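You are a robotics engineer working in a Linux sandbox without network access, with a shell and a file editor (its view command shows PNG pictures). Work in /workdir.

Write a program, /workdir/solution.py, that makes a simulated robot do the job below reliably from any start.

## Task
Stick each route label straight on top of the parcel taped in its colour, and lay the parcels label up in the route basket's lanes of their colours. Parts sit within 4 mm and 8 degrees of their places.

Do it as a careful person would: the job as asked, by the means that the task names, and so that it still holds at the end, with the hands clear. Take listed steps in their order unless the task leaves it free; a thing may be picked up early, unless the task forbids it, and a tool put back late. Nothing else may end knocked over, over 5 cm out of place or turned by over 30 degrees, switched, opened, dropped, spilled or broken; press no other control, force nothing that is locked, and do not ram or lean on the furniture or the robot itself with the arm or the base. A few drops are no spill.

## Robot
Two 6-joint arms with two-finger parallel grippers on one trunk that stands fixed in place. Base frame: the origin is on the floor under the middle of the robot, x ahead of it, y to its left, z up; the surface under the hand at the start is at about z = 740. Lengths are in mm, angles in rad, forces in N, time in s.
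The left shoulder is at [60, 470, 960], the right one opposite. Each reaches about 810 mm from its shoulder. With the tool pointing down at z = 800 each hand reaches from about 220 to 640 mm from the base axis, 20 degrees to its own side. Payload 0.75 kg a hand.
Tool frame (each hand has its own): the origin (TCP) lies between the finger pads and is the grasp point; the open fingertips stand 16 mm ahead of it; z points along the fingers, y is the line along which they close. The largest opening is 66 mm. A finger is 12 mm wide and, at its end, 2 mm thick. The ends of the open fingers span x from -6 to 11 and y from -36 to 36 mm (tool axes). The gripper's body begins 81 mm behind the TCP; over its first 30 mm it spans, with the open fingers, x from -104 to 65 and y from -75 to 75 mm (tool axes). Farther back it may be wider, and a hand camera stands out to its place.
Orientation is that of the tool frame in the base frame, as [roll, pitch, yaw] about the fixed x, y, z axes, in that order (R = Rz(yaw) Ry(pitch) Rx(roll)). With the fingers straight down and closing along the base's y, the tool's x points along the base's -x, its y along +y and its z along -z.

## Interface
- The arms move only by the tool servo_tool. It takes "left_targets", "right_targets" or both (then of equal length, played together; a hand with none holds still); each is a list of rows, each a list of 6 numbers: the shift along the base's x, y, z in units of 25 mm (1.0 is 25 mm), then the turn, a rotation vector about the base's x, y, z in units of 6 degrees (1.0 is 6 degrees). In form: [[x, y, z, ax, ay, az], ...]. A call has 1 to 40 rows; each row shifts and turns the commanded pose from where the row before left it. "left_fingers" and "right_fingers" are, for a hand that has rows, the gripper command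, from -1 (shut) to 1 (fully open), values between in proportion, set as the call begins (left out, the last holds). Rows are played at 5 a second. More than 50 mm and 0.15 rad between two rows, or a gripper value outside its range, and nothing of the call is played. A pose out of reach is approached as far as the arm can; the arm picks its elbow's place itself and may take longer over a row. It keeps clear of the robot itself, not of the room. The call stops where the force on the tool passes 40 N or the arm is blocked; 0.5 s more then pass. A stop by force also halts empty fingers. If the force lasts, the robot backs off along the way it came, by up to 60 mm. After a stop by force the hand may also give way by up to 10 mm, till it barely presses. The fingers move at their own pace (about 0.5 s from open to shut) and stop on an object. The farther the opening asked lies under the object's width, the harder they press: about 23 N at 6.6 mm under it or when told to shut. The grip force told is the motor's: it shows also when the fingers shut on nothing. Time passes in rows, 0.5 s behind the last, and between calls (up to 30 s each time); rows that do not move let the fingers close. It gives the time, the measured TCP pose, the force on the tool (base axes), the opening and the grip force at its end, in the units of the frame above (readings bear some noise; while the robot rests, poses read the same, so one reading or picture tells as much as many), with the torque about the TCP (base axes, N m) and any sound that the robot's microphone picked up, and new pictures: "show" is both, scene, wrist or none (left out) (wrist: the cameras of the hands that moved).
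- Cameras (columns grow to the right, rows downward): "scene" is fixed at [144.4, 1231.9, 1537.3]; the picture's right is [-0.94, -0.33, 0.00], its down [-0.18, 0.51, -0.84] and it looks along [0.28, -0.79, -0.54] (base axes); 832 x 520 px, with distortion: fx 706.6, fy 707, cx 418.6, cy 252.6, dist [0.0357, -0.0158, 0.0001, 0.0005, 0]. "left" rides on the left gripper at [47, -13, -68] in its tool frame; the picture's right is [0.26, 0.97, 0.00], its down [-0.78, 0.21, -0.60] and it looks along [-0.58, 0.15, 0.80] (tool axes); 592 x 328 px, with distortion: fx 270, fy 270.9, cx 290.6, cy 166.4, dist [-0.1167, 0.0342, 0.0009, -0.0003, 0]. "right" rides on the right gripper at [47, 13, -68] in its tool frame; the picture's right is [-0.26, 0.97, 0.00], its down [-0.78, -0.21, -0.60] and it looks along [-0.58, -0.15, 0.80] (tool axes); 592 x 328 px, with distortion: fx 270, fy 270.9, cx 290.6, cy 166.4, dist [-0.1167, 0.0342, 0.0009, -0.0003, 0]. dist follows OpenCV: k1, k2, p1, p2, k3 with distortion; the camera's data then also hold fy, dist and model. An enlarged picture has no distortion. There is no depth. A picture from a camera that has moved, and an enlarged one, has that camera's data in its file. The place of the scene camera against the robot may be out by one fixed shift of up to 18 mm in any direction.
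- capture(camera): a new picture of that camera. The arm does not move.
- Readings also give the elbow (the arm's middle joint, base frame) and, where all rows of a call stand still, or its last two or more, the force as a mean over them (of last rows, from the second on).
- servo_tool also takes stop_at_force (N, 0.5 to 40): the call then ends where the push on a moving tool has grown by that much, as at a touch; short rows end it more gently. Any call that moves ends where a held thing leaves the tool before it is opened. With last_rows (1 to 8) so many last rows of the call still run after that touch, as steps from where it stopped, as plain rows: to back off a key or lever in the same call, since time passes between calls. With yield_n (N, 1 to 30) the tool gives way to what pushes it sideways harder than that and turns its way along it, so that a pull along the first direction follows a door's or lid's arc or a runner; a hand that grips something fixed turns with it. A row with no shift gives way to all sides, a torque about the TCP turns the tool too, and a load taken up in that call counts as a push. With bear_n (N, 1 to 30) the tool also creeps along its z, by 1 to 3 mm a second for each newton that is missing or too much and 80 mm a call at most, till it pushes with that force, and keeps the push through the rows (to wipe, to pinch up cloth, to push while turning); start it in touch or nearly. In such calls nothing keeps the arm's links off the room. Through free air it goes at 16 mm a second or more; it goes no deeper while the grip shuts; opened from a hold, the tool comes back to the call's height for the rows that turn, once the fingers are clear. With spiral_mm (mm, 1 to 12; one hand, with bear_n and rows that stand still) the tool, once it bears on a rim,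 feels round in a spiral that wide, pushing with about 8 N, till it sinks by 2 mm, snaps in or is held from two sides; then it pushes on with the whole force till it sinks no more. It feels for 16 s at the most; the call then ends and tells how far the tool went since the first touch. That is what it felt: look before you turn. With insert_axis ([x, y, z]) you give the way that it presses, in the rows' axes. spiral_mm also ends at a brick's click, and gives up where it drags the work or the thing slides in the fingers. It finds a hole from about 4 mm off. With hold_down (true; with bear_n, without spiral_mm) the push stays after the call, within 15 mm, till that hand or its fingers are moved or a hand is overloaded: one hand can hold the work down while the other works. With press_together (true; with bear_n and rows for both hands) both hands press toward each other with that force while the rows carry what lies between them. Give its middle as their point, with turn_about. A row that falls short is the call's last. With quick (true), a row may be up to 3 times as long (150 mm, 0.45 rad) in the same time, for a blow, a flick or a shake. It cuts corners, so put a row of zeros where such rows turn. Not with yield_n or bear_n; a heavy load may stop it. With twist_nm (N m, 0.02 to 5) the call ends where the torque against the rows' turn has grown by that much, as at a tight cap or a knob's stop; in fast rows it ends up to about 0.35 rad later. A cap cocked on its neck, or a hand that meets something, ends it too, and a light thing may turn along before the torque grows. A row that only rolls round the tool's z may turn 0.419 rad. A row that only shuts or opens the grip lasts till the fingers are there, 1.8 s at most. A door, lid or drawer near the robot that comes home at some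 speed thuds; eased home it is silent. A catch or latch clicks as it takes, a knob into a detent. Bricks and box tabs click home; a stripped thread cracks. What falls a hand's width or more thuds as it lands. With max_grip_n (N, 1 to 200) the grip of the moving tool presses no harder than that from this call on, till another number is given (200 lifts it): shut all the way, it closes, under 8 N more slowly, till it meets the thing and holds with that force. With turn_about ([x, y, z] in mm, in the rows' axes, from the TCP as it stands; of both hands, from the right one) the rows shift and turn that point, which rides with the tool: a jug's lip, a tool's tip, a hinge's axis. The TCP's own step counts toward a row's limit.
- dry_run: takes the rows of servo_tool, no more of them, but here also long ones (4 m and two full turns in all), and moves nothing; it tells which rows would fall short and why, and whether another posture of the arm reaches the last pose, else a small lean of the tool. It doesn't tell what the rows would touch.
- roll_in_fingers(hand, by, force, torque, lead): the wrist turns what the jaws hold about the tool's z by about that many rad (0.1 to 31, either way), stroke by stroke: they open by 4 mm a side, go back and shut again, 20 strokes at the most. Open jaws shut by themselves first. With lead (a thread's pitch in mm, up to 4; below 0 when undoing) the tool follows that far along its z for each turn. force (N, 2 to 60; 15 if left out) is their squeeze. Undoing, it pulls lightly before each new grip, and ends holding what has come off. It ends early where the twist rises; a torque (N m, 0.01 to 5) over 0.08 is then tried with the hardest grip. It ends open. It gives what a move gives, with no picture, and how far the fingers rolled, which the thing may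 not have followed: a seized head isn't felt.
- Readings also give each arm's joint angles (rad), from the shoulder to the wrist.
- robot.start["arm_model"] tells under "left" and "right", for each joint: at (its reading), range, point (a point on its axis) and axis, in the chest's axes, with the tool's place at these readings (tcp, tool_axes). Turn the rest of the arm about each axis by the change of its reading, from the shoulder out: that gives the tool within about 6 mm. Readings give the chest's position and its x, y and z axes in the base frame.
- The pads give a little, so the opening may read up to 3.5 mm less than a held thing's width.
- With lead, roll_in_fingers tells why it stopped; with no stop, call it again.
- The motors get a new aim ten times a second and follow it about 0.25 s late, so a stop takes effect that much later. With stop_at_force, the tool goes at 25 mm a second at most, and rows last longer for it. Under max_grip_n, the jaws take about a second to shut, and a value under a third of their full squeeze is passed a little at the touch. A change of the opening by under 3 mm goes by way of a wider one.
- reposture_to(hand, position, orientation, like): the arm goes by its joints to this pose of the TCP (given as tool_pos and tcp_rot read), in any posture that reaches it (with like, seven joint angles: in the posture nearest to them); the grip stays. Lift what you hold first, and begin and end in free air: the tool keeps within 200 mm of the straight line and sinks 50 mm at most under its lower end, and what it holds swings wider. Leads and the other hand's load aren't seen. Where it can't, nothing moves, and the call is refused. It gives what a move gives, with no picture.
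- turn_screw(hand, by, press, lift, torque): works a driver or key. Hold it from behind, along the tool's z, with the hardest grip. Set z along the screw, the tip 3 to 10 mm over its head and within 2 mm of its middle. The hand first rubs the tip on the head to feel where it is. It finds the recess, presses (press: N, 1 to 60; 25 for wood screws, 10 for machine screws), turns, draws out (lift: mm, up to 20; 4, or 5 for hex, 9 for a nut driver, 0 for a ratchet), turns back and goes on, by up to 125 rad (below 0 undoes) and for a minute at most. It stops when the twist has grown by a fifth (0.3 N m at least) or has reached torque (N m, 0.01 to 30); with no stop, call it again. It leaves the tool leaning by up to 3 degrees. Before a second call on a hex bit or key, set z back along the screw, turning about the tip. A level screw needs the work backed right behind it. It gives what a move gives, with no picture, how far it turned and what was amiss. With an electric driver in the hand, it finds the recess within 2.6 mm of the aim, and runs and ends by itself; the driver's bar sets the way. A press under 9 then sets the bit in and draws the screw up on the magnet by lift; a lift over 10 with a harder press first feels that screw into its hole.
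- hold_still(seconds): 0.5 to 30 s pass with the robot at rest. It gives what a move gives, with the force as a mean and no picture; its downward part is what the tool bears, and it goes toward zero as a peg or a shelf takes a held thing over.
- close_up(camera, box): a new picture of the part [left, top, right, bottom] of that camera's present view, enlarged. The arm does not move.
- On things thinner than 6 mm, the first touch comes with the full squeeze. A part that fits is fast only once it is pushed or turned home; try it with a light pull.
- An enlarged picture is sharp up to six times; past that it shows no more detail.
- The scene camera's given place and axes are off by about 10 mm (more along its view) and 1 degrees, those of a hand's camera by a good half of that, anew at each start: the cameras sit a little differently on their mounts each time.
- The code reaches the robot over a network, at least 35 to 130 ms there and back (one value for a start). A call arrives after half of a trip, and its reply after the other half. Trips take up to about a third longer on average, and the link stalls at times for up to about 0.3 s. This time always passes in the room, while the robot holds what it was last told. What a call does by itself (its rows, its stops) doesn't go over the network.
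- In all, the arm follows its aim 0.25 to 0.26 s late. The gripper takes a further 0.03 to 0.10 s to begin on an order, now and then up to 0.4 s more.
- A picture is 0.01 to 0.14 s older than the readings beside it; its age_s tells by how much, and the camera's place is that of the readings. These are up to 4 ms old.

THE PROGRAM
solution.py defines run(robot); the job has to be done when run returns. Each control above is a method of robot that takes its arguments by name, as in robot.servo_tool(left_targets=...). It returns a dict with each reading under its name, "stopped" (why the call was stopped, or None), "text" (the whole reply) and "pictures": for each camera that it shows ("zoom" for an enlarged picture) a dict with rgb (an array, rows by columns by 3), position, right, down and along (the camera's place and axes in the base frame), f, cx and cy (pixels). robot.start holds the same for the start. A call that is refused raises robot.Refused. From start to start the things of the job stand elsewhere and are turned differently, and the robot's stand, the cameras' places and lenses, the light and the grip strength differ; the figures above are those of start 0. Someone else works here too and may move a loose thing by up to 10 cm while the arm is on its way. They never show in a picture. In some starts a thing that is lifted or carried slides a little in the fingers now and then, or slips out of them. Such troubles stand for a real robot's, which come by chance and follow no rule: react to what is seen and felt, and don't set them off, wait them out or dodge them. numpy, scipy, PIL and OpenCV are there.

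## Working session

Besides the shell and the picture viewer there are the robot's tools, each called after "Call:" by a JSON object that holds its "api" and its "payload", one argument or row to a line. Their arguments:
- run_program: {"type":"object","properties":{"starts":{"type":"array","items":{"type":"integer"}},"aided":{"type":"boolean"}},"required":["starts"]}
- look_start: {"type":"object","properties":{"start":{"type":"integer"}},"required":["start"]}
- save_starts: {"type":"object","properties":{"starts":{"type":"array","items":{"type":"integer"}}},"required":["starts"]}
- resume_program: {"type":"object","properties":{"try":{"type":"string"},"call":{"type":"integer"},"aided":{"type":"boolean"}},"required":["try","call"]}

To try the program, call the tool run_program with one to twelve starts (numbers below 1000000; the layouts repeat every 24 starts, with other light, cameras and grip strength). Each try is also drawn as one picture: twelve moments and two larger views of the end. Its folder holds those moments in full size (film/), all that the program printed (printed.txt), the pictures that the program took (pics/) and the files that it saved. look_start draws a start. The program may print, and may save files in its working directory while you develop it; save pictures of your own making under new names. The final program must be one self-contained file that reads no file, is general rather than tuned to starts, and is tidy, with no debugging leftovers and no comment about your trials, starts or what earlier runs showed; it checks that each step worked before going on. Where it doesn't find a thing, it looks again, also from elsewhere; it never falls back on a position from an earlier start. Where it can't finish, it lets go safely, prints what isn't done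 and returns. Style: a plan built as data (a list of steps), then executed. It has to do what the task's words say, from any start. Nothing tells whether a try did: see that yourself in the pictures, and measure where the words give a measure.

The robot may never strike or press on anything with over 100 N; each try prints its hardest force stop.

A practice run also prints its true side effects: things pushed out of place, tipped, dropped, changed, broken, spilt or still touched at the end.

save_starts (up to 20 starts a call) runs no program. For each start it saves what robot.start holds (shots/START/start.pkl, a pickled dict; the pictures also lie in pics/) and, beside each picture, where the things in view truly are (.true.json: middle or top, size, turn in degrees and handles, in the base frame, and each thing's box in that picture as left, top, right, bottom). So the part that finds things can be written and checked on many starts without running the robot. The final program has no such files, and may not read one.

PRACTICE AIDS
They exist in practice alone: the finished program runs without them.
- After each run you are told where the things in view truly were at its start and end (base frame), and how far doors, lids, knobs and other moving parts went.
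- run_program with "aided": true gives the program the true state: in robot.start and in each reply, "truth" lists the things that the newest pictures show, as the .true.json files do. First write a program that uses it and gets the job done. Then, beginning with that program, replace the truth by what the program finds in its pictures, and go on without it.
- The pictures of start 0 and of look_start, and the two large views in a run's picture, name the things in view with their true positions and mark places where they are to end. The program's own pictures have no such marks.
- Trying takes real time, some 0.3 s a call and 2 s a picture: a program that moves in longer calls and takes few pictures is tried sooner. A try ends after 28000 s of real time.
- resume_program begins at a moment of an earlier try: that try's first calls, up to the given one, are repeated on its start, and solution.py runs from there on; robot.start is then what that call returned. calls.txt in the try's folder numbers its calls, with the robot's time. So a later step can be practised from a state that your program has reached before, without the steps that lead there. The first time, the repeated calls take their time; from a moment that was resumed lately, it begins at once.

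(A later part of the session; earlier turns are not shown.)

```bash
cd /workdir; cmp solution.py tmp/solution_052.py && echo "solution.py = version run in 052"; diff -rq src tmp/src_052; grep -l 'make_room' runs/04[345]_*/log.txt; grep -h '^== ' runs/04[345]_*/log.txt | awk '{print $2}' | sort | uniq -c; sed -n 80,140p dev/hook.py | cut -c1-220; p=runs/052_start164/pics; ls $p | grep png | tr '\n' ' ' | cut -c1-2600
```

```text
solution.py = version run in 052
runs/043_start68/log.txt
runs/045_start140/log.txt
    203 fetch
    375 file
    180 inspect
      3 make_room
     36 order
    180 peel
     42 recover
     36 retire
    184 smooth
    188 stick
     17 stroke
     36 survey
    if a is None or b is None: return None
    p=inverse(a)@b; return np.r_[p[0,3],p[1,3]-lane_offset(c),b[2,3]-TABLE-PARCELS[c][2]/2,yaw_of(p)]
import builtins,sys
_LOGF=open('log.txt','w')
def print(*a,**k): builtins.print(*a,**k,file=_LOGF,flush=True)
def say(*a): print(*a); builtins.print(*a)

def traced(name):
    f=getattr(Job,name)
    def g(self,*a):
        print('==',name,*a,'t',self.reading['time'],'c',self.robot.n,'wall',round(time.time()-T0))
        try: r=f(self,*a)
        except Exception as e: print('!!',name,*a,repr(e),'' if isinstance(e,(Trouble,self.robot.Refused)) else traceback.format_exc()); TROUBLES.append(f'{name} {a} L{NPIC[0]}: {e}'[:150]); raise
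        if name=='file': print('RESULT',a[0],'label',rel_label(a[0]),'lane',rel_lane(a[0]),'own',between(self.lane(a[0]),self.things[a[0]].pose)[:2]@self.lane(a[0])[:2,:2])
        if name=='survey': report(self)
        if name=='order': print(r)
        return r
    g.__name__=name; g.__doc__=f.__doc__; setattr(Job,name,g)
T0=time.time(); TROUBLES=[]
for _n in ('survey','order','fetch','stroke','make_room','peel','stick','smooth','file','recover','inspect','let_go','retire'):
    if hasattr(Job,_n): traced(_n)
_servo=Hand.servo
def servo_(self,rows,**k):
    r=_servo(self,rows,**k)
    for l in self.bench.reading['text'].replace('; ','\n').split('\n'):
        if 'out of reach' in l: print('   [short]',self.robot.n,l[:260]); break
    return r
Hand.servo=servo_
_follow=Hand.follow
def follow_(self,poses): _follow(self,poses); print('      follow',between(poses[-1],self.pose))
Hand.follow=follow_
_em=Job.end_miss
def em_(self,c,chord): r=_em(self,c,chord); print('      end_miss',chord,r@self.things[c].pose[:3,:3]); return r
Job.end_miss=em_
_settle=Hand.settle
def settle_(self,g,w):
    a=between(g,self.pose); n=self.robot.n; _settle(self,g,w); print('      settle',w,a[[0,1,2,5]],'->',between(g,self.pose)[[0,1,2,5]],self.robot.n-n,'F',self.sense('wrist_force'))
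Hand.settle=settle_
_reach=Hand.reach
def reach_(self,*p,**k):
    try: _reach(self,*p,**k)
    except Trouble: print('      HELD',between(self.pose,p[-1]),self.joints.tolist(),self.bench.reading['text'][:700]); raise
Hand.reach=reach_
_st=Hand.steer
def st_(self,q):
    n=self.robot.n; q0=self.joints.tolist()
    try: _st(self,q)
    finally: print('      [steer]',self.name,n,self.robot.n,q0,q.round(2).tolist(),(self.joints-q).round(2).tolist())
Hand.steer=st_
000_left.png 000_right.png 000_scene.png 001_left.png 002_right.png 003_scene.png 009_zoom.png 012_left.png 015_left.png 016_scene.png 020_left.png 023_left.png 033_left.png 035_left.png 040_left.png 047_left.png 052_left.png 057_left.png 061_left.png 073_left.png 075_left.png 077_left.png 079_left.png 084_left.png 094_right.png 098_right.png 100_right.png 103_right.png 108_right.png 112_left.png 115_left.png 117_left.png 119_left.png 121_left.png 125_left.png 128_left.png 130_left.png 132_left.png 151_left.png 159_left.png 167_left.png 170_left.png 172_left.png 176_left.png 179_left.png 189_left.png 191_left.png 193_left.png 195_left.png 200_left.png 201_scene.png 208_left.png 211_left.png 222_left.png 224_left.png 226_left.png 230_left.png 234_left.png 238_right.png 240_right.png 242_right.png 246_right.png 250_right.png 253_left.png 255_left.png 257_left.png 259_left.png 262_left.png 266_left.png 268_left.png 270_left.png 272_left.png 289_left.png 297_left.png 305_left.png 309_left.png 311_left.png 314_left.png 318_left.png 328_left.png 330_left.png 332_left.png 334_left.png 339_left.png 340_scene.png 343_left.png 346_left.png 356_left.png 358_left.png 360_left.png 362_left.png 366_left.png 371_right.png 373_right.png 375_right.png 379_right.png 381_right.png 384_left.png 386_left.png 388_left.png 390_left.png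 394_left.png 396_left.png 398_left.png 400_left.png 417_left.png 425_left.png 433_left.png 436_left.png 438_left.png 442_left.png 445_left.png 453_left.png 455_left.png 457_left.png 459_left.png 466_left.png 467_scene.png 471_left.png 474_left.png 481_left.png 483_left.png 485_left.png 487_left.png 491_left.png 497_right.png 499_right.png 501_right.png 504_right.png 508_right.png 511_left.png 513_left.png 515_left.png 517_left.png 521_left.png 523_left.png 525_left.png 527_left.png 544_left.png 552_left.png 559_left.png 565_left.png 567_left.png 570_left.png 574_left.png 583_left.png 585_left.png 587_left.png 589_left.png 593_left.png 594_scene.png 602_right.png 604_right.png 606_right.png 609_right.png 618_right.png 622_left.png 624_left.png 626_left.png 628_left.png 632_left.png 634_left.png 636_left.png 638_left.png 658_left.png 667_left.png 674_left.png 677_left.png 679_left.png 682_left.png 685_left.png 694_left.png 696_left.png 698_left.png 700_left.png 704_left.png 706_left.png 711_left.png 716_left.png 720_left.png 724_left.png 
```

View /workdir/runs/052_start164/film.png

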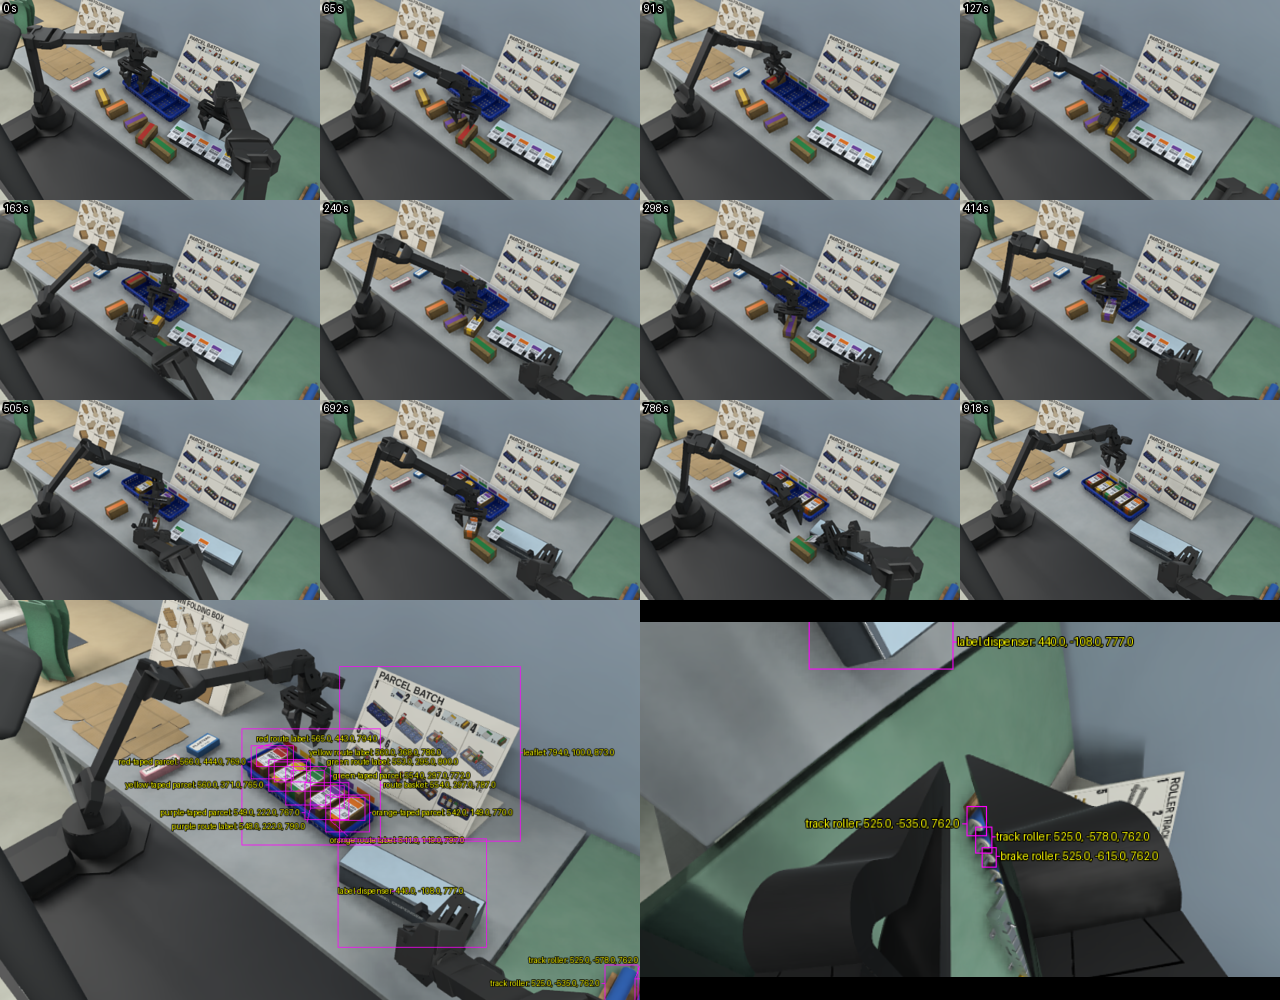

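```bash
cd /workdir && ls && ls src && cmp solution.py tmp/solution_052.py && echo same && wc -l solution.py src/* && cat dev/b.sh
```

```text
dev
pics
runs
shots
solution.py
src
start0
tmp
a_geom.py
b_vision.py
c_models.py
d_find.py
e_hands.py
f_job.py
g_run.py
same
  1859 solution.py
   152 src/a_geom.py
   306 src/b_vision.py
   174 src/c_models.py
    80 src/d_find.py
   462 src/e_hands.py
   627 src/f_job.py
    48 src/g_run.py
  3708 total
#!/bin/bash
# b.sh [experiment]: build solution.py
cd /workdir; for f in src/[a-z]_*.py; do cat $f; echo; echo; done | cat -s > /tmp/core.py
python3 - "$@" <<'P'
import sys,re,glob
s="\n\n\n".join(open(f).read().strip("\n") for f in sorted(glob.glob('/workdir/src/[a-z]_*.py')))+"\n"
if sys.argv[1:]: s+=open('/workdir/dev/hook.py').read()+open(f'/workdir/dev/{sys.argv[1]}.py').read()
compile(s,'s','exec'); open('/workdir/solution.py','w').write(s); print(len(s.splitlines()),'lines')
P
```

```bash
cd /workdir && cat src/g_run.py
```

```text
# ---------------------------------------------------------------- the plan

ATTEMPTS = 6
PER_PARCEL = ("fetch", "peel", "stick", "smooth", "file")


def make_plan(colours):
    """The job as a list of (colour, steps); each step names a method of Job and its arguments."""
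    return ([(colour, [(step, colour) for step in PER_PARCEL]) for colour in colours]
            + [(colour, [("inspect", colour)]) for colour in colours])


def execute(job, steps):
    """Work through steps, trying again after trouble; gives the reason if one never works."""
    troubles, at, reason = collections.Counter(), 0, None
    while at < len(steps):
        step, *arguments = steps[at]
        try:
            if reason:
                job.recover()
            getattr(job, step)(*arguments)
            at, reason = at + 1, None
        except (Trouble, job.robot.Refused) as trouble:
            reason = f"{step}: {trouble}"
            troubles[step] += 1
            if troubles[step] == ATTEMPTS:
                return reason
            at -= getattr(trouble, "back", 0)
    return None


def run(robot):
    job, undone = Job(robot), {}
    reason = execute(job, [("survey",)])
    if reason:
        print(f"No parcel is done ({reason}).")
        return
    for colour, steps in make_plan(job.order()):
        reason = colour not in undone and execute(job, steps)
        if reason:
            undone[colour] = reason
            execute(job, [("let_go",)])
    execute(job, [("retire",)])
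    for colour, place in job.stuck.items():
        if misfit(place) > TOLERANCE:
            undone.setdefault(colour, "its label is not straight on its middle")
    for colour, reason in undone.items():
        print(f"The {colour} parcel is not done ({reason}).")
```

```bash
cd /workdir && sed -n 1,330p src/f_job.py
```

```text
# ---------------------------------------------------------------- poses of the hands

PINCH_PITCH, PINCH_DEPTH = 38.0, 12.0   # the fingers' slope, and how far they go onto a tab
PRESS_AT, PRESS_LEAN = 28.0, -30.0      # where along a label it is first pressed, leaning away
HANGING, TOUCHING, FLAT = (10, 10, 8, 4, 4, 4), (6, 6, 1.5, 3, 6, 4), (8, 8, 0, 0, 0, 6)   # doubts about a label
ABOUT = planar(0, 0, 0, 180)            # a parcel end for end
SIDEWAYS = -1                           # the wrist's branch with the fingers closing up and down


def fingertips(at, heading=0.0, lean=0.0):
    return pointing(at, heading, lean) @ frame((0, 0, -TIP))


def pinching(at, swing, back=0.0):
    """The right tool in a label's frame, its fingertips at a point (or that far back from it),
    pointing along the label and down, swung about the closing line."""
    return (pointing(at, 0, 90 - PINCH_PITCH) @ frame(turn=(0, 0, 90)) @ frame(turn=(0, swing, 0))
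            @ frame((0, 0, -TIP - back)))


def at_tab(swing, back=0.0):
    return pinching((PINCH_DEPTH - LABEL[0] / 2, 0, 0), swing, back)


def hanging(slope, x):
    """A label sloping down toward its band, with the point x of its middle line at the origin."""
    return frame(turn=(0, slope, 0)) @ frame((-x, 0, 0))


def hovering(gap, slope):
    """A sloping label in its parcel's frame, the far end that far above its place and a little
    beyond it, since it draws back as the label is laid."""
    return frame((LABEL[0] / 2 + 0.5, 0, gap)) @ hanging(slope, LABEL[0] / 2)


def laying(height, swing):
    """The right tool in a parcel's frame, that high above it, the label's far end in its place."""
    free = LABEL[0] - PINCH_DEPTH
    return pinching((LABEL[0] / 2 + 1.5 - np.sqrt(free ** 2 - height ** 2), 0, height), swing)


def misfit(pose):
    """How far a pose is from the origin, either way round: in mm, or in twos of degrees."""
    return max(np.hypot(pose[0, 3], pose[1, 3]), abs(wrap(yaw_of(pose), 180)) / 2)


Carry = collections.namedtuple("Carry", "cost hand grasp opening goal")


def approach(colour, hand, grasp):
    """Which hand comes at a parcel, and with its camera over which end."""
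    return colour, hand.name, grasp[0, 0] > 0


@functools.lru_cache(maxsize=None)
def grasps(depth):
    """Ways to hold a parcel across its width: the tool in its frame, and how awkward that is."""
    ways = [(lean + 0.7 * offset, planar(0, 0, 0, end) @ fingertips((-offset, 0, -depth), 0, lean)
             @ frame(turn=(0, 0, flip)))
            for lean, offset, end, flip in itertools.product(range(0, 46, 5), (0, 15, 32), (0, 180), (0, 180))]
    return sorted(ways, key=lambda way: way[0])


MIDDLE = np.array([420, 120])   # where both hands reach well
ASIDE = {"left": pointing((60, 780, 1020), 90), "right": pointing((60, -780, 1020), -90)}
PARKED = {"left": pointing((330, 400, 980), 0), "right": planar(340, -300, 940, -5) @ pinching((0, 0, 0), 0)}
LOOKOUTS = {"left": [pointing((x, y, 990), heading, -10) for x, y, heading in
                     ((400, 330, -90), (540, 430, -90), (400, 380, 90), (500, 230, -90), (300, 250, -90))],
            "right": [pointing((x, y, 990), heading, -10) for x, y, heading in
                      ((520, -350, 90), (380, -330, 90), (500, -250, 90))]}


# ---------------------------------------------------------------- the job

class Job(Bench):
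    def __init__(self, robot):
        super().__init__(robot)
        self.known_bench = None     # an outline that is sure to lie within the bench
        self.taken_from = None      # where the parcel in the hand stood
        self.swing = 0              # how the right hand holds its label
        self.slot = None            # where that label lay
        self.station = None         # where the parcel that is being labelled should stand
        self.stuck = {}             # how each label lies on its parcel
        self.failed = collections.Counter()   # how often each approach has come to nothing

    # ---- finding things

    def survey(self):
        """Calibrate the hands' cameras and find everything."""
        for hand in self.hands:
            if not hand.calibrate():
                hand.travel(LOOKOUTS[hand.name][0], within=10)
                if not hand.calibrate():
                    raise Trouble(f"the {hand.name} camera does not make out its fingers")
        self.find("basket", "dispenser", *PARCELS)
        self.left.travel(self.overlook(), within=10)
        self.see(self.left, "basket")
        self.things["basket"].doubt = FIRM
        for pose in LOOKOUTS["left"]:
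            if not self.anchored:
                self.left.travel(pose, within=10)
                self.look(self.left)
        corners = np.vstack([apply(thing.pose, solid_points(solid, 999))
                             for thing in self.things.values() for solid in thing.solids])
        self.known_bench = cv2.convexHull(corners[:, :2].astype(np.float32))

    def overlook(self):
        """A pose of the left hand from which it sees the basket's lanes and sign."""
        basket = self.things["basket"].at
        poses = [pointing(basket + (-back, 40, 220), 0, lean) for back, lean in
                 ((0, -20), (30, -15), (50, -8), (70, 0), (100, 5), (130, 10))]
        return next((pose for pose in poses if self.left.margin(pose) > 0.15), poses[-1])

    def find(self, *names):
        """Look for things from one place after another till each has been seen."""
        for eye, part in self.viewpoints():
            names = self.look(eye, *names, part=part)
            if not names:
                return
        raise Trouble("not found: " + ", ".join(names))

    def viewpoints(self):
        yield self.scene, None
        free = [hand for hand in self.hands if not hand.load]
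        for hand in self.hands:
            if hand in free:
                hand.travel(ASIDE[hand.name], within=10)
            else:
                self.park(hand)
        whole = View(self.robot.start["pictures"]["scene"])
        for y in (-150, 400, 120):
            corners = solid_points(box((280, 660), (y - 230, y + 230), (TABLE, TABLE + 80)), 999)
            pixels = whole.project(corners)[0].clip(0, whole.size)
            yield self.scene, np.r_[pixels.min(0), pixels.max(0)].astype(int).tolist()
        for hand in sorted(free, key=lambda hand: (hand is self.left) == ("dispenser" in self.missing)):
            hand.set_width(OPEN, 1)
            for pose in LOOKOUTS[hand.name]:
                if hand.margin(pose) > 0.05:
                    hand.travel(pose, within=10)
                    yield hand, None
            hand.travel(ASIDE[hand.name], within=10)

    def park(self, hand):
        """Take a hand out of the other one's way."""
        if SIDE[hand.name] * hand.pose[1, 3] < 280:
            hand.travel(PARKED[hand.name], SIDEWAYS if hand is self.right else 1, within=15)

    def recover(self):
        """After trouble, put back what the hands carry, take them clear, and look for
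        whatever has been missed."""
        label = None if self.right.has_parcel else self.right.load
        if label and clearance(apply(self.left.pose, self.left.body()), [label]) < 50:
            self.right.move(shifted(self.right.pose, UP * 6), self.right.pose @ frame((0, 0, -75)), pace=10)
        for hand in self.hands:
            if not hand.load:
                hand.rise(20)
            hand.clear(25)
            if hand.has_parcel:
                self.put(hand, lambda: self.taken_from)
            if not hand.load:
                hand.set_width(OPEN, 1)
            hand.forget()
        for hand in self.hands:
            self.park(hand)
        self.find(*self.missing)

    # ---- choosing how to go about it

    def lane(self, colour):
        return self.things["basket"].pose @ frame((LANE_X, lane_offset(colour), FLOOR + PARCELS[colour][2]))

    def waiting(self, colour):
        """The label of a colour, as long as it lies on the dispenser."""
        dispenser = self.things["dispenser"]
        if colour in dispenser.slots:
            return make_waiting_label(colour, dispenser.pose @ frame((0, dispenser.slots[colour], 0)))
        return self.things.get(colour + " label")

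    def without(self, colour):
        """The dispenser without one of its labels."""
        dispenser = self.things["dispenser"]
        return make_dispenser(dispenser.pose, {c: y for c, y in dispenser.slots.items() if c != colour})

    def strain(self, hand, pose, width, obstacles, room, branch=1):
        """How hard a pose is for a hand: 0 with room to spare, infinite if it cannot be taken."""
        margin = min(hand.margin(shifted(pose, UP * rise), branch) for rise in (0, 55))
        if margin < 0.03:
            return np.inf
        gap = clearance(apply(pose, hand_points(width)), obstacles) - room
        return np.inf if gap < 0 else 200 * max(0, 0.25 - margin) + 2 * max(0, 3 - gap)

    def best_carry(self, colour, start, goals, hands, grips):
        """The cheapest way to take a parcel to one of the (cost, goal)s, with the first of the
        (depth, opening)s that has room."""
        obstacles, best = self.obstacles(self.things[colour]), Carry(np.inf, None, None, None, None)
        corners = solid_points(self.things[colour].solids[0])
        if any(clearance(apply(pose, corners), [self.berth()]) < 0 for pose in (start, goals[0][1])):
            return best
        for rank, (depth, opening) in enumerate(grips):
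            for (awkward, grasp), hand, (cost, goal) in itertools.product(grasps(depth), hands, goals):
                cost += awkward + 15 * (hand is self.right) + 20 * rank
                cost += 50 * (self.failed[approach(colour, hand, grasp)] // 2)
                if cost < best.cost:
                    cost += self.strain(hand, start @ grasp, opening, obstacles, 2 * (opening == OPEN))
                if cost < best.cost:
                    cost += self.strain(hand, goal @ grasp, PARCELS[colour][1] + 4, obstacles, 0.5)
                if cost < best.cost:
                    best = Carry(cost, hand, grasp, opening, goal)
            if best.hand:
                break
        return best

    def best_fetch(self, colour, goal):
        return self.best_carry(colour, self.things[colour].pose, [(0, goal), (0, goal @ ABOUT)],
                               [hand for hand in self.hands if not hand.load], self.grips(colour, 22))

    def best_filing(self, colour, start):
        lane = self.lane(colour)
        return self.best_carry(colour, start, [(0, lane), (25, lane @ ABOUT)], [self.left], self.grips(colour, 17))

    @staticmethod
    def grips(colour, deepest):
        """Depths and openings of the fingers at a parcel, for less and less room beside it."""
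        narrow = PARCELS[colour][1] + 6
        return (deepest, OPEN), (12, OPEN), (14, narrow), (9, narrow)

    def best_swing(self, colour):
        """The swing at which the right hand gets at a label's tab most easily."""
        label = self.waiting(colour)
        if label is None:
            return self.swing
        obstacles = [*self.obstacles(self.things["dispenser"], label), self.without(colour)]
        return min((0, 10, 20, 30, -10, -20, 40), key=lambda swing: abs(swing) + self.strain(
            self.right, label.pose @ at_tab(swing), 0, obstacles, 2, SIDEWAYS))

    def station_cost(self, colour, pose, swing):
        """How hard it is for both hands to label a parcel that stands at a pose."""
        parcel = self.things[colour]
        obstacles = self.obstacles(parcel)
        gap = clearance(apply(pose, solid_points(parcel.solids[0])), obstacles)
        cost = 0 if self.stands_at(colour, pose) else np.inf if gap < 12 else 12 + max(0, 30 - gap)
        easy = self.right.easy_branch(pose @ laying(8, swing))
        for hand, tool, width, branch in (
                (self.right, laying(8, swing), 8, easy),
                (self.right, shifted(laying(8, swing), (-34, 0, 6)), 8, easy),
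                (self.right, shifted(laying(8, swing), (-20, 0, 25)), 8, easy),
                (self.left, fingertips((-35, 0, 0)), 0, 1),
                (self.left, fingertips((PRESS_AT, 0, 0), 0, PRESS_LEAN), 0, 1)):
            if cost < np.inf:
                cost += self.strain(hand, pose @ tool, width, obstacles, 5, branch)
        return cost

    def stations(self, colour):
        """The eight cheapest (cost, pose)s for labelling a parcel: where it stands, or a free
        place among the things, which is sure to be on the bench."""
        parcel, swing, later = self.things[colour], self.best_swing(colour), self.after(self.without(colour))
        places = [(x, y) for x in range(280, 520, 20) for y in range(-60, 280, 20)
                  if cv2.pointPolygonTest(self.known_bench, (x, y), True) > 40]
        poses = [parcel.pose, parcel.pose @ ABOUT]
        poses += [planar(x, y, parcel.at[2], yaw) for x, y in places for yaw in range(0, 106, 15)]
        costs = [later.station_cost(colour, pose, swing) + 0.15 * abs(wrap(yaw_of(pose) - 35)) for pose in poses]
        return [(costs[k], poses[k]) for k in np.argsort(costs)[:8] if costs[k] < np.inf]

    def best_station(self, colour, stations):
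        """The cheapest of the stations, with the ways there and on to the lane counted in."""
        best, later = (np.inf, None), self.after(self.without(colour))
        for cost, pose in stations:
            if cost < best[0]:
                cost += 0.3 * later.best_filing(colour, pose).cost
                if not self.stands_at(colour, pose):
                    cost += 0.3 * self.best_fetch(colour, pose).cost
                best = min(best, (cost, pose), key=lambda entry: entry[0])
        return best

    def stands_at(self, colour, pose):
        return misfit(inverse(pose) @ self.things[colour].pose) < 0.1

    def after(self, *things):
        """The job as it will stand once these things have changed."""
        later = copy.copy(self)
        later.things = {**self.things, **{thing.name: thing for thing in things}}
        return later

    def order(self):
        """The colours, low parcels first, so that the fingers have room beside those in the
        lanes, but each only once there is room to label it."""
        ahead, order = self, []
        while len(order) < len(PARCELS):
            waiting = sorted((c for c in PARCELS if c not in order), key=lambda c: PARCELS[c][2])
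            least, chosen = np.inf, waiting[0]
            for rank, colour in enumerate(waiting):
                if 15 * (rank + 1) < least:
                    cost = ahead.best_station(colour, ahead.stations(colour))[0] + 15 * rank
                    least, chosen = min((least, chosen), (cost, colour), key=lambda entry: entry[0])
            order.append(chosen)
            ahead = ahead.after(make_parcel(chosen, self.lane(chosen)), ahead.without(chosen))
        return order

    # ---- moving parcels

    def pick(self, colour, carry):
        """Grip a parcel and lift it."""
        def gripping(height):
            return shifted(self.things[colour].pose @ carry.grasp, UP * height)

        hand, self.things[colour].doubt = carry.hand, KNOWN
        self.failed[approach(colour, hand, carry.grasp)] += 1
        hand.set_width(OPEN, 1)
        hand.travel(shifted(gripping(75), 25 * unit(gripping(0)[:3, 0] * (1, 1, 0))), within=8)
        self.see(hand, colour)
        hand.set_width(carry.opening, 1)
        for _ in range(3):
            hand.travel(gripping(32), within=3)
            self.see(hand, colour)
            if np.abs(between(hand.pose, gripping(0))[[0, 1, 5]]).max() < 5:
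                break
        hand.settle(gripping(0), (carry.opening - PARCELS[colour][1]) / 5)
        hand.reach(gripping(0), pace=8, within=3.5)
        hand.set_width(0)
        if abs(hand.width - PARCELS[colour][1]) > 6:
            hand.set_width(carry.opening)
            raise Trouble(f"the fingers missed the {colour} parcel")
        hand.load, self.taken_from = self.things[colour], self.things[colour].pose
        hand.grasp = inverse(hand.pose) @ hand.load.pose
        hand.rise(30)
        self.failed.clear()

    def put(self, hand, goal, within=4.0):
        """Set the held parcel down at goal(), let go and rise."""
        def holding(height):
```

```bash
cd /workdir && sed -n 330,630p src/f_job.py
```

```text
        def holding(height):
            return shifted(goal() @ inverse(hand.grasp), UP * height)

        colour = hand.load.name
        hand.travel(holding(66))
        for height in (52, 24, 10):
            hand.reach(holding(height), pace=12, within=3)
            self.look(hand)
        hand.settle(holding(0), 2.5)
        hand.move(holding(-3.5), pace=3)
        self.look(hand)
        hand.settle(holding(0), within)
        self.rest(hand.load)
        hand.load.doubt, hand.load = 2 * KNOWN, None
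        hand.set_width(PARCELS[colour][1] + 5)
        hand.rise(55, pace=10)
        hand.set_width(OPEN)
        self.see(hand, colour)

    def stroke(self, colour):
        """Draw a parcel by its top a little toward the middle of the bench, or toward more room."""
        def ease(way):
            gap = clearance(apply(parcel.pose, solid_points(parcel.solids[0])) + way, obstacles)
            return min(gap, 25) - 0.3 * np.linalg.norm(parcel.at[:2] + way[:2] - MIDDLE)

        def touching(height):
            spot = apply(self.things[colour].pose, (along, 0, height)) - 0.3 * way
            return fingertips(spot, np.degrees(np.arctan2(*(spot - shoulder(hand.name))[1::-1])), lean)

        parcel = self.things[colour]
        obstacles, free = self.obstacles(parcel), [hand for hand in self.hands if not hand.load]
        way = max((planar(0, 0, 0, angle)[:3, 0] * 36 for angle in range(0, 360, 30)), key=ease)
        for lean, along, hand in itertools.product(range(0, 56, 5), (0, 25, -25), free):
            if self.strain(hand, touching(0), 0, obstacles, 3) < 30:
                break
        else:
            raise Trouble(f"the {colour} parcel is out of reach")
        self.park(self.other(hand))
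        hand.set_width(OPEN, 1)
        hand.travel(touching(35) @ frame((0, 0, -15)))
        self.see(hand, colour)
        hand.set_width(0)
        hand.reach(touching(14), pace=8)
        hand.move(touching(-6 - lean / 10), pace=3)
        hand.move(shifted(hand.pose, way), pace=7)
        hand.rise(50)
        hand.set_width(OPEN)
        self.things[colour] = self.things[colour].guessed_at(shifted(self.things[colour].pose, 0.7 * way))
        if self.look(hand, colour):
            self.find(colour)

    def shift(self, colour, carry):
        self.park(self.other(carry.hand))
        self.pick(colour, carry)
        self.put(carry.hand, lambda: carry.goal)

    def make_room(self, colour):
        """Lay the other parcel that is most in the way in its lane, till its turn comes."""
        others = [c for c in PARCELS if c != colour and self.off_lane(c) > 20]
        for other in sorted(others, key=lambda c: np.linalg.norm(self.things[c].at[:2] - MIDDLE)):
            carry = self.best_filing(other, self.things[other].pose)
            if carry.hand:
                return self.shift(other, carry)
        raise Trouble(f"there is no room to label the {colour} parcel")

    def fetch(self, colour):
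        """Bring a parcel to a place where both hands can work on it."""
        self.find()
        for _ in range(12):
            stations = self.stations(colour)
            _, station = self.best_station(colour, stations)
            if station is not None:
                break
            (self.stroke if stations else self.make_room)(colour)
        else:
            raise Trouble(f"the {colour} parcel cannot be brought to where both hands reach")
        if not self.stands_at(colour, station):
            self.shift(colour, self.best_fetch(colour, station))
        parcel = self.things[colour]
        if abs(wrap(yaw_of(parcel.pose) - yaw_of(station))) > 90:
            parcel.pose = parcel.pose @ ABOUT
        self.station = parcel.pose

    # ---- labelling

    def peel(self, colour):
        """Pinch a label's tab and peel it off the dispenser."""
        def pinch(back=0.0):
            return self.things[name].pose @ at_tab(swing, back)

        hand, name, swing = self.right, colour + " label", self.best_swing(colour)
        self.remake(self.waiting(colour))
        self.remake(self.without(colour))
        self.park(self.left)
        hand.set_width(33, 1)
        hand.travel(pinch(70 + 20 * (self.failed[name] % 3)) @ frame(turn=(0, 6, 0)), SIDEWAYS)
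        self.failed[name] += 1
        self.see(hand, name)
        if clearance(apply(pinch(), hand_points(0)), [self.things["dispenser"]]) < 2:
            raise Trouble(f"the tab of the {name} does not stand free")
        for back in (25, 0, 0):
            hand.reach(pinch(back), pace=10)
            self.see(hand, name)
            if np.linalg.norm(between(hand.pose, pinch())[:3]) < 2.5:
                break
        hand.set_width(0)
        hand.rise(72, pace=8)
        label = self.things.pop(name)
        self.look(hand)
        view = self.last_view
        left_behind = label if label.has_its_colours(view) else best_guess(
            view, label_guesses(view, label, self.things["dispenser"]))
        if left_behind:
            self.remake(left_behind)
            hand.set_width(33)
            raise Trouble(f"the {name} stayed on the dispenser")
        self.swing, self.slot, hand.load = swing, label.pose, make_label(colour, np.eye(4))
        hand.grasp = inverse(pinching((0, 0, 0), swing)) @ hanging(PINCH_PITCH + 3, PINCH_DEPTH - LABEL[0] / 2)
        hand.carry()

    def measure_label(self, view, colour, guess, doubt, flat_from=-LABEL[0] / 2):
        """The pose of a label in the frame of its parcel, in a picture whose camera is known."""
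        parcel, view.doubt = self.things[colour], np.zeros(6)
        tab = frame((PINCH_DEPTH - LABEL[0] / 2, 0, 0))
        for turn in (0, 20, -20, 40, -40):
            label = make_label(colour, parcel.pose @ guess @ tab @ planar(0, 0, 0, turn) @ inverse(tab), flat_from)
            search(view, label, 20, np.arange(-12, 13, 4), step=2)
            label.doubt = np.array(doubt, float)
            fit(view, [label], reaches=(5, 3.5, 3.5, 2.5, 2, 1.5, 1.5))
            if label.match > 0.5:
                break
        else:
            raise Trouble(f"the {colour} label is not to be seen at its parcel")
        fit(view, [parcel], [make_label(colour, label.pose), *self.standing()], (3.5, 2.5, 2, 2))
        if parcel.sought > 10 and parcel.match < 0.3:
            self.missing.add(colour)
            raise Trouble(f"the {colour} parcel is no longer under its label")
        return inverse(parcel.pose) @ label.pose

    def on(self, colour, pose):
        return self.things[colour].pose @ pose

    def hover(self, colour, gap, slope=PINCH_PITCH + 3, back=0.0):
        """The right tool, with the label's far end that far above and short of its place."""
        return self.on(colour, shifted(hovering(gap, slope), (-back, 0, 0))) @ inverse(self.right.grasp)

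    def meet(self, colour):
        """Bring the label up to its parcel, and the left hand's camera over the far end."""
        left, right = self.left, self.right
        self.park(left)
        branch = right.easy_branch(self.on(colour, laying(8, self.swing)))
        right.travel(self.hover(colour, 40, back=60), branch, within=6)
        self.see(right, colour)
        left.set_width(OPEN, 1)
        left.travel(self.on(colour, fingertips((45, 0, 70), 0, PRESS_LEAN)), within=8)
        self.see(left, colour)
        left.reach(self.on(colour, fingertips((PRESS_AT, 0, 40), 0, PRESS_LEAN)), pace=15, within=4)
        self.see(left, colour)
        self.remake(make_parcel(colour, self.things[colour].pose, covered=True))
        right.reach(self.hover(colour, 20, back=30), self.hover(colour, 16), pace=12, within=4)

    def aim(self, colour):
        """Steer the label's far end to just above its place; gives the label's slope."""
        right = self.right
        for attempt in range(8):
            guess = inverse(self.things[colour].pose) @ right.pose @ right.grasp
            place = self.measure_label(self.left.view(), colour, guess, HANGING)
            right.grasp = inverse(right.pose) @ self.on(colour, place)
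            slope = np.degrees(np.arcsin(-place[2, 0]))
            miss = between(place, hovering(6.5, slope))
            if attempt and (np.abs(miss) < np.array([2.5, 2, 2.8, 2.5, 2.5, 2]) * (1 + attempt / 10)).all():
                return slope
            right.move(nudged(right.pose, 0.8 * between(right.pose, self.hover(colour, 6.5, slope))), pace=4)
        raise Trouble(f"the {colour} label does not come to its place")

    def end_miss(self, colour, chord):
        """How far a label's far end, which touches the parcel, lies from its place."""
        view, bent = self.left.view(), hovering(0, 1.5 * chord - PINCH_PITCH / 2)
        place = self.measure_label(view, colour, bent, TOUCHING, 8)
        end, goal = (apply(self.on(colour, pose), (LABEL[0] / 2, 0, 0)) for pose in (place, hovering(0, 0)))
        return view.onto_level([view.project(end)[0]], goal[2])[0] - goal

    def lay(self, colour, slope):
        """Touch the label's far end down and lower the rest on an arc about it. The end slides
        till the label lies nearly flat, and is steered for so long."""
        def on_arc(chord):
            now, first = np.radians([chord, slope])
            way = np.array([np.cos(first) - np.cos(now), 0, np.sin(now) - np.sin(first)])
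            return shifted(start, (LABEL[0] - PINCH_DEPTH) * self.things[colour].pose[:3, :3] @ way)

        right, start = self.right, self.hover(colour, 0, slope)
        right.follow([self.hover(colour, 6.5, slope), self.hover(colour, 2, slope), on_arc(slope - 4)])
        for before, chord in itertools.pairwise((slope - 4, 30, 26, 23, 20)):
            right.follow([on_arc(before), on_arc(chord)])
            miss = self.end_miss(colour, chord)
            start = shifted(start, (between(on_arc(chord), right.pose)[:3] - miss) * (1, 1, 0))
        right.follow([on_arc(chord) for chord in (20, 17.5, 15, 12.5, 10)])

    def release(self, colour):
        """Press the label's far end on, and draw the other hand's fingers off the tab."""
        left, right, axes = self.left, self.right, self.things[colour].pose[:3, :3]
        left.set_width(0)
        for height, pace in ((14, 8), (8, 4), (-4, 3)):
            left.move(self.on(colour, fingertips((PRESS_AT, 0, height), 0, PRESS_LEAN)), pace=pace)
        right.load = None
        right.set_width(8)
        right.move(*(shifted(right.pose, axes @ way) for way in ((-12, 0, 0), (-34, 0, 4))), pace=4)
        right.move(shifted(right.pose, axes @ (-40, 0, 40)))
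        left.rise(50)

    def stick(self, colour):
        """Lay the label on its parcel and leave it there."""
        self.remake(make_parcel(colour, self.things[colour].pose))
        if apart(self.things[colour].pose, self.station) > 25:
            self.fetch(colour)
        self.meet(colour)
        self.lay(colour, self.aim(colour))
        self.release(colour)
        self.stuck[colour] = np.eye(4)

    def view_label(self, colour, flat_from):
        """Measure from above how a label lies on its parcel."""
        self.left.set_width(OPEN, 1)
        self.left.travel(self.on(colour, fingertips((-25, 0, 45))))
        view, pose = self.see(self.left, colour), self.things[colour].pose
        if Thing("tape", pose, marks=[(colour, (x, 0, 0)) for x in (-20, -10, 0, 10)]).has_its_colours(view):
            self.right.set_width(0)
            self.right.load = make_label(colour, self.right.pose @ self.right.grasp)
            raise Trouble(f"the {colour} label has stayed on the fingers", back=1)
        self.remake(make_parcel(colour, pose, covered=True))
        self.stuck[colour] = self.measure_label(view, colour, self.stuck[colour], FLAT, flat_from)
        self.remake(make_parcel(colour, self.things[colour].pose, True, self.stuck[colour]))

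    def smooth(self, colour):
        """Dab the label down from end to end, along its middle and along its sides."""
        self.park(self.right)
        for opening in (0, 26):
            self.view_label(colour, 0)
            self.left.set_width(opening)
            dabs = [self.on(colour, self.stuck[colour]) @ fingertips((x, 0, z))
                    for x in np.linspace(30, -35, 7) for z in (14, 14, 4, -5.5, -5.5, 14, 14)]
            self.left.reach(dabs[0], pace=15, within=3)
            self.left.move(*dabs)
        self.view_label(colour, -LABEL[0] / 2)

    # ---- filing

    def off_lane(self, colour):
        return misfit(inverse(self.lane(colour)) @ self.things[colour].pose)

    def file(self, colour, slacks=(2.0, 2.5, 3.0, TOLERANCE)):
        """Lay a labelled parcel in the middle of its lane. Each further go allows more slack."""
        for go, slack in enumerate(slacks, 1):
            if self.off_lane(colour) < slack:
                break
            carry = self.best_filing(colour, self.things[colour].pose)
            if carry.hand is None and self.off_lane(colour) > 20:
                self.fetch(colour)
                self.park(self.right)
                carry = self.best_filing(colour, self.things[colour].pose)
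            if carry.hand is None or go == len(slacks):
                if self.off_lane(colour) < TOLERANCE:
                    break
                raise Trouble(f"the {colour} parcel cannot be brought to the middle of its lane")
            way = inverse(self.lane(colour)) @ carry.goal
            if self.off_lane(colour) > 20:
                carry.hand.set_width(OPEN, 1)
                for height in (85, 45):
                    carry.hand.travel(shifted(self.lane(colour) @ way @ carry.grasp, UP * height))
                    self.see(carry.hand, "basket")
            self.pick(colour, carry)
            self.put(carry.hand, lambda: self.lane(colour) @ way, within=1.1)
        self.things[colour].doubt = FIRM

    def inspect(self, colour):
        """Look at a filed parcel once more, and set it right if it has shifted."""
        carry = self.best_filing(colour, self.lane(colour))
        self.left.travel(shifted(carry.goal @ carry.grasp, UP * 70) if carry.hand else self.overlook())
        self.things[colour].doubt = 2 * KNOWN
        self.see(self.left, colour)
        self.file(colour, (2.5, 3.0, TOLERANCE))

    # ---- leaving off

    def let_go(self):
        """Put back whatever the hands hold."""
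        self.recover()
        if self.right.load:
            self.park(self.left)
            self.right.travel(shifted(self.slot @ at_tab(self.swing), UP * 72), SIDEWAYS)
            self.right.move(self.slot @ at_tab(self.swing), pace=6)
            self.right.load = None
            self.right.set_width(20)
            self.right.move(self.slot @ at_tab(self.swing, 50), pace=6)

    def retire(self):
        for hand in self.hands:
            hand.clear(100)
```

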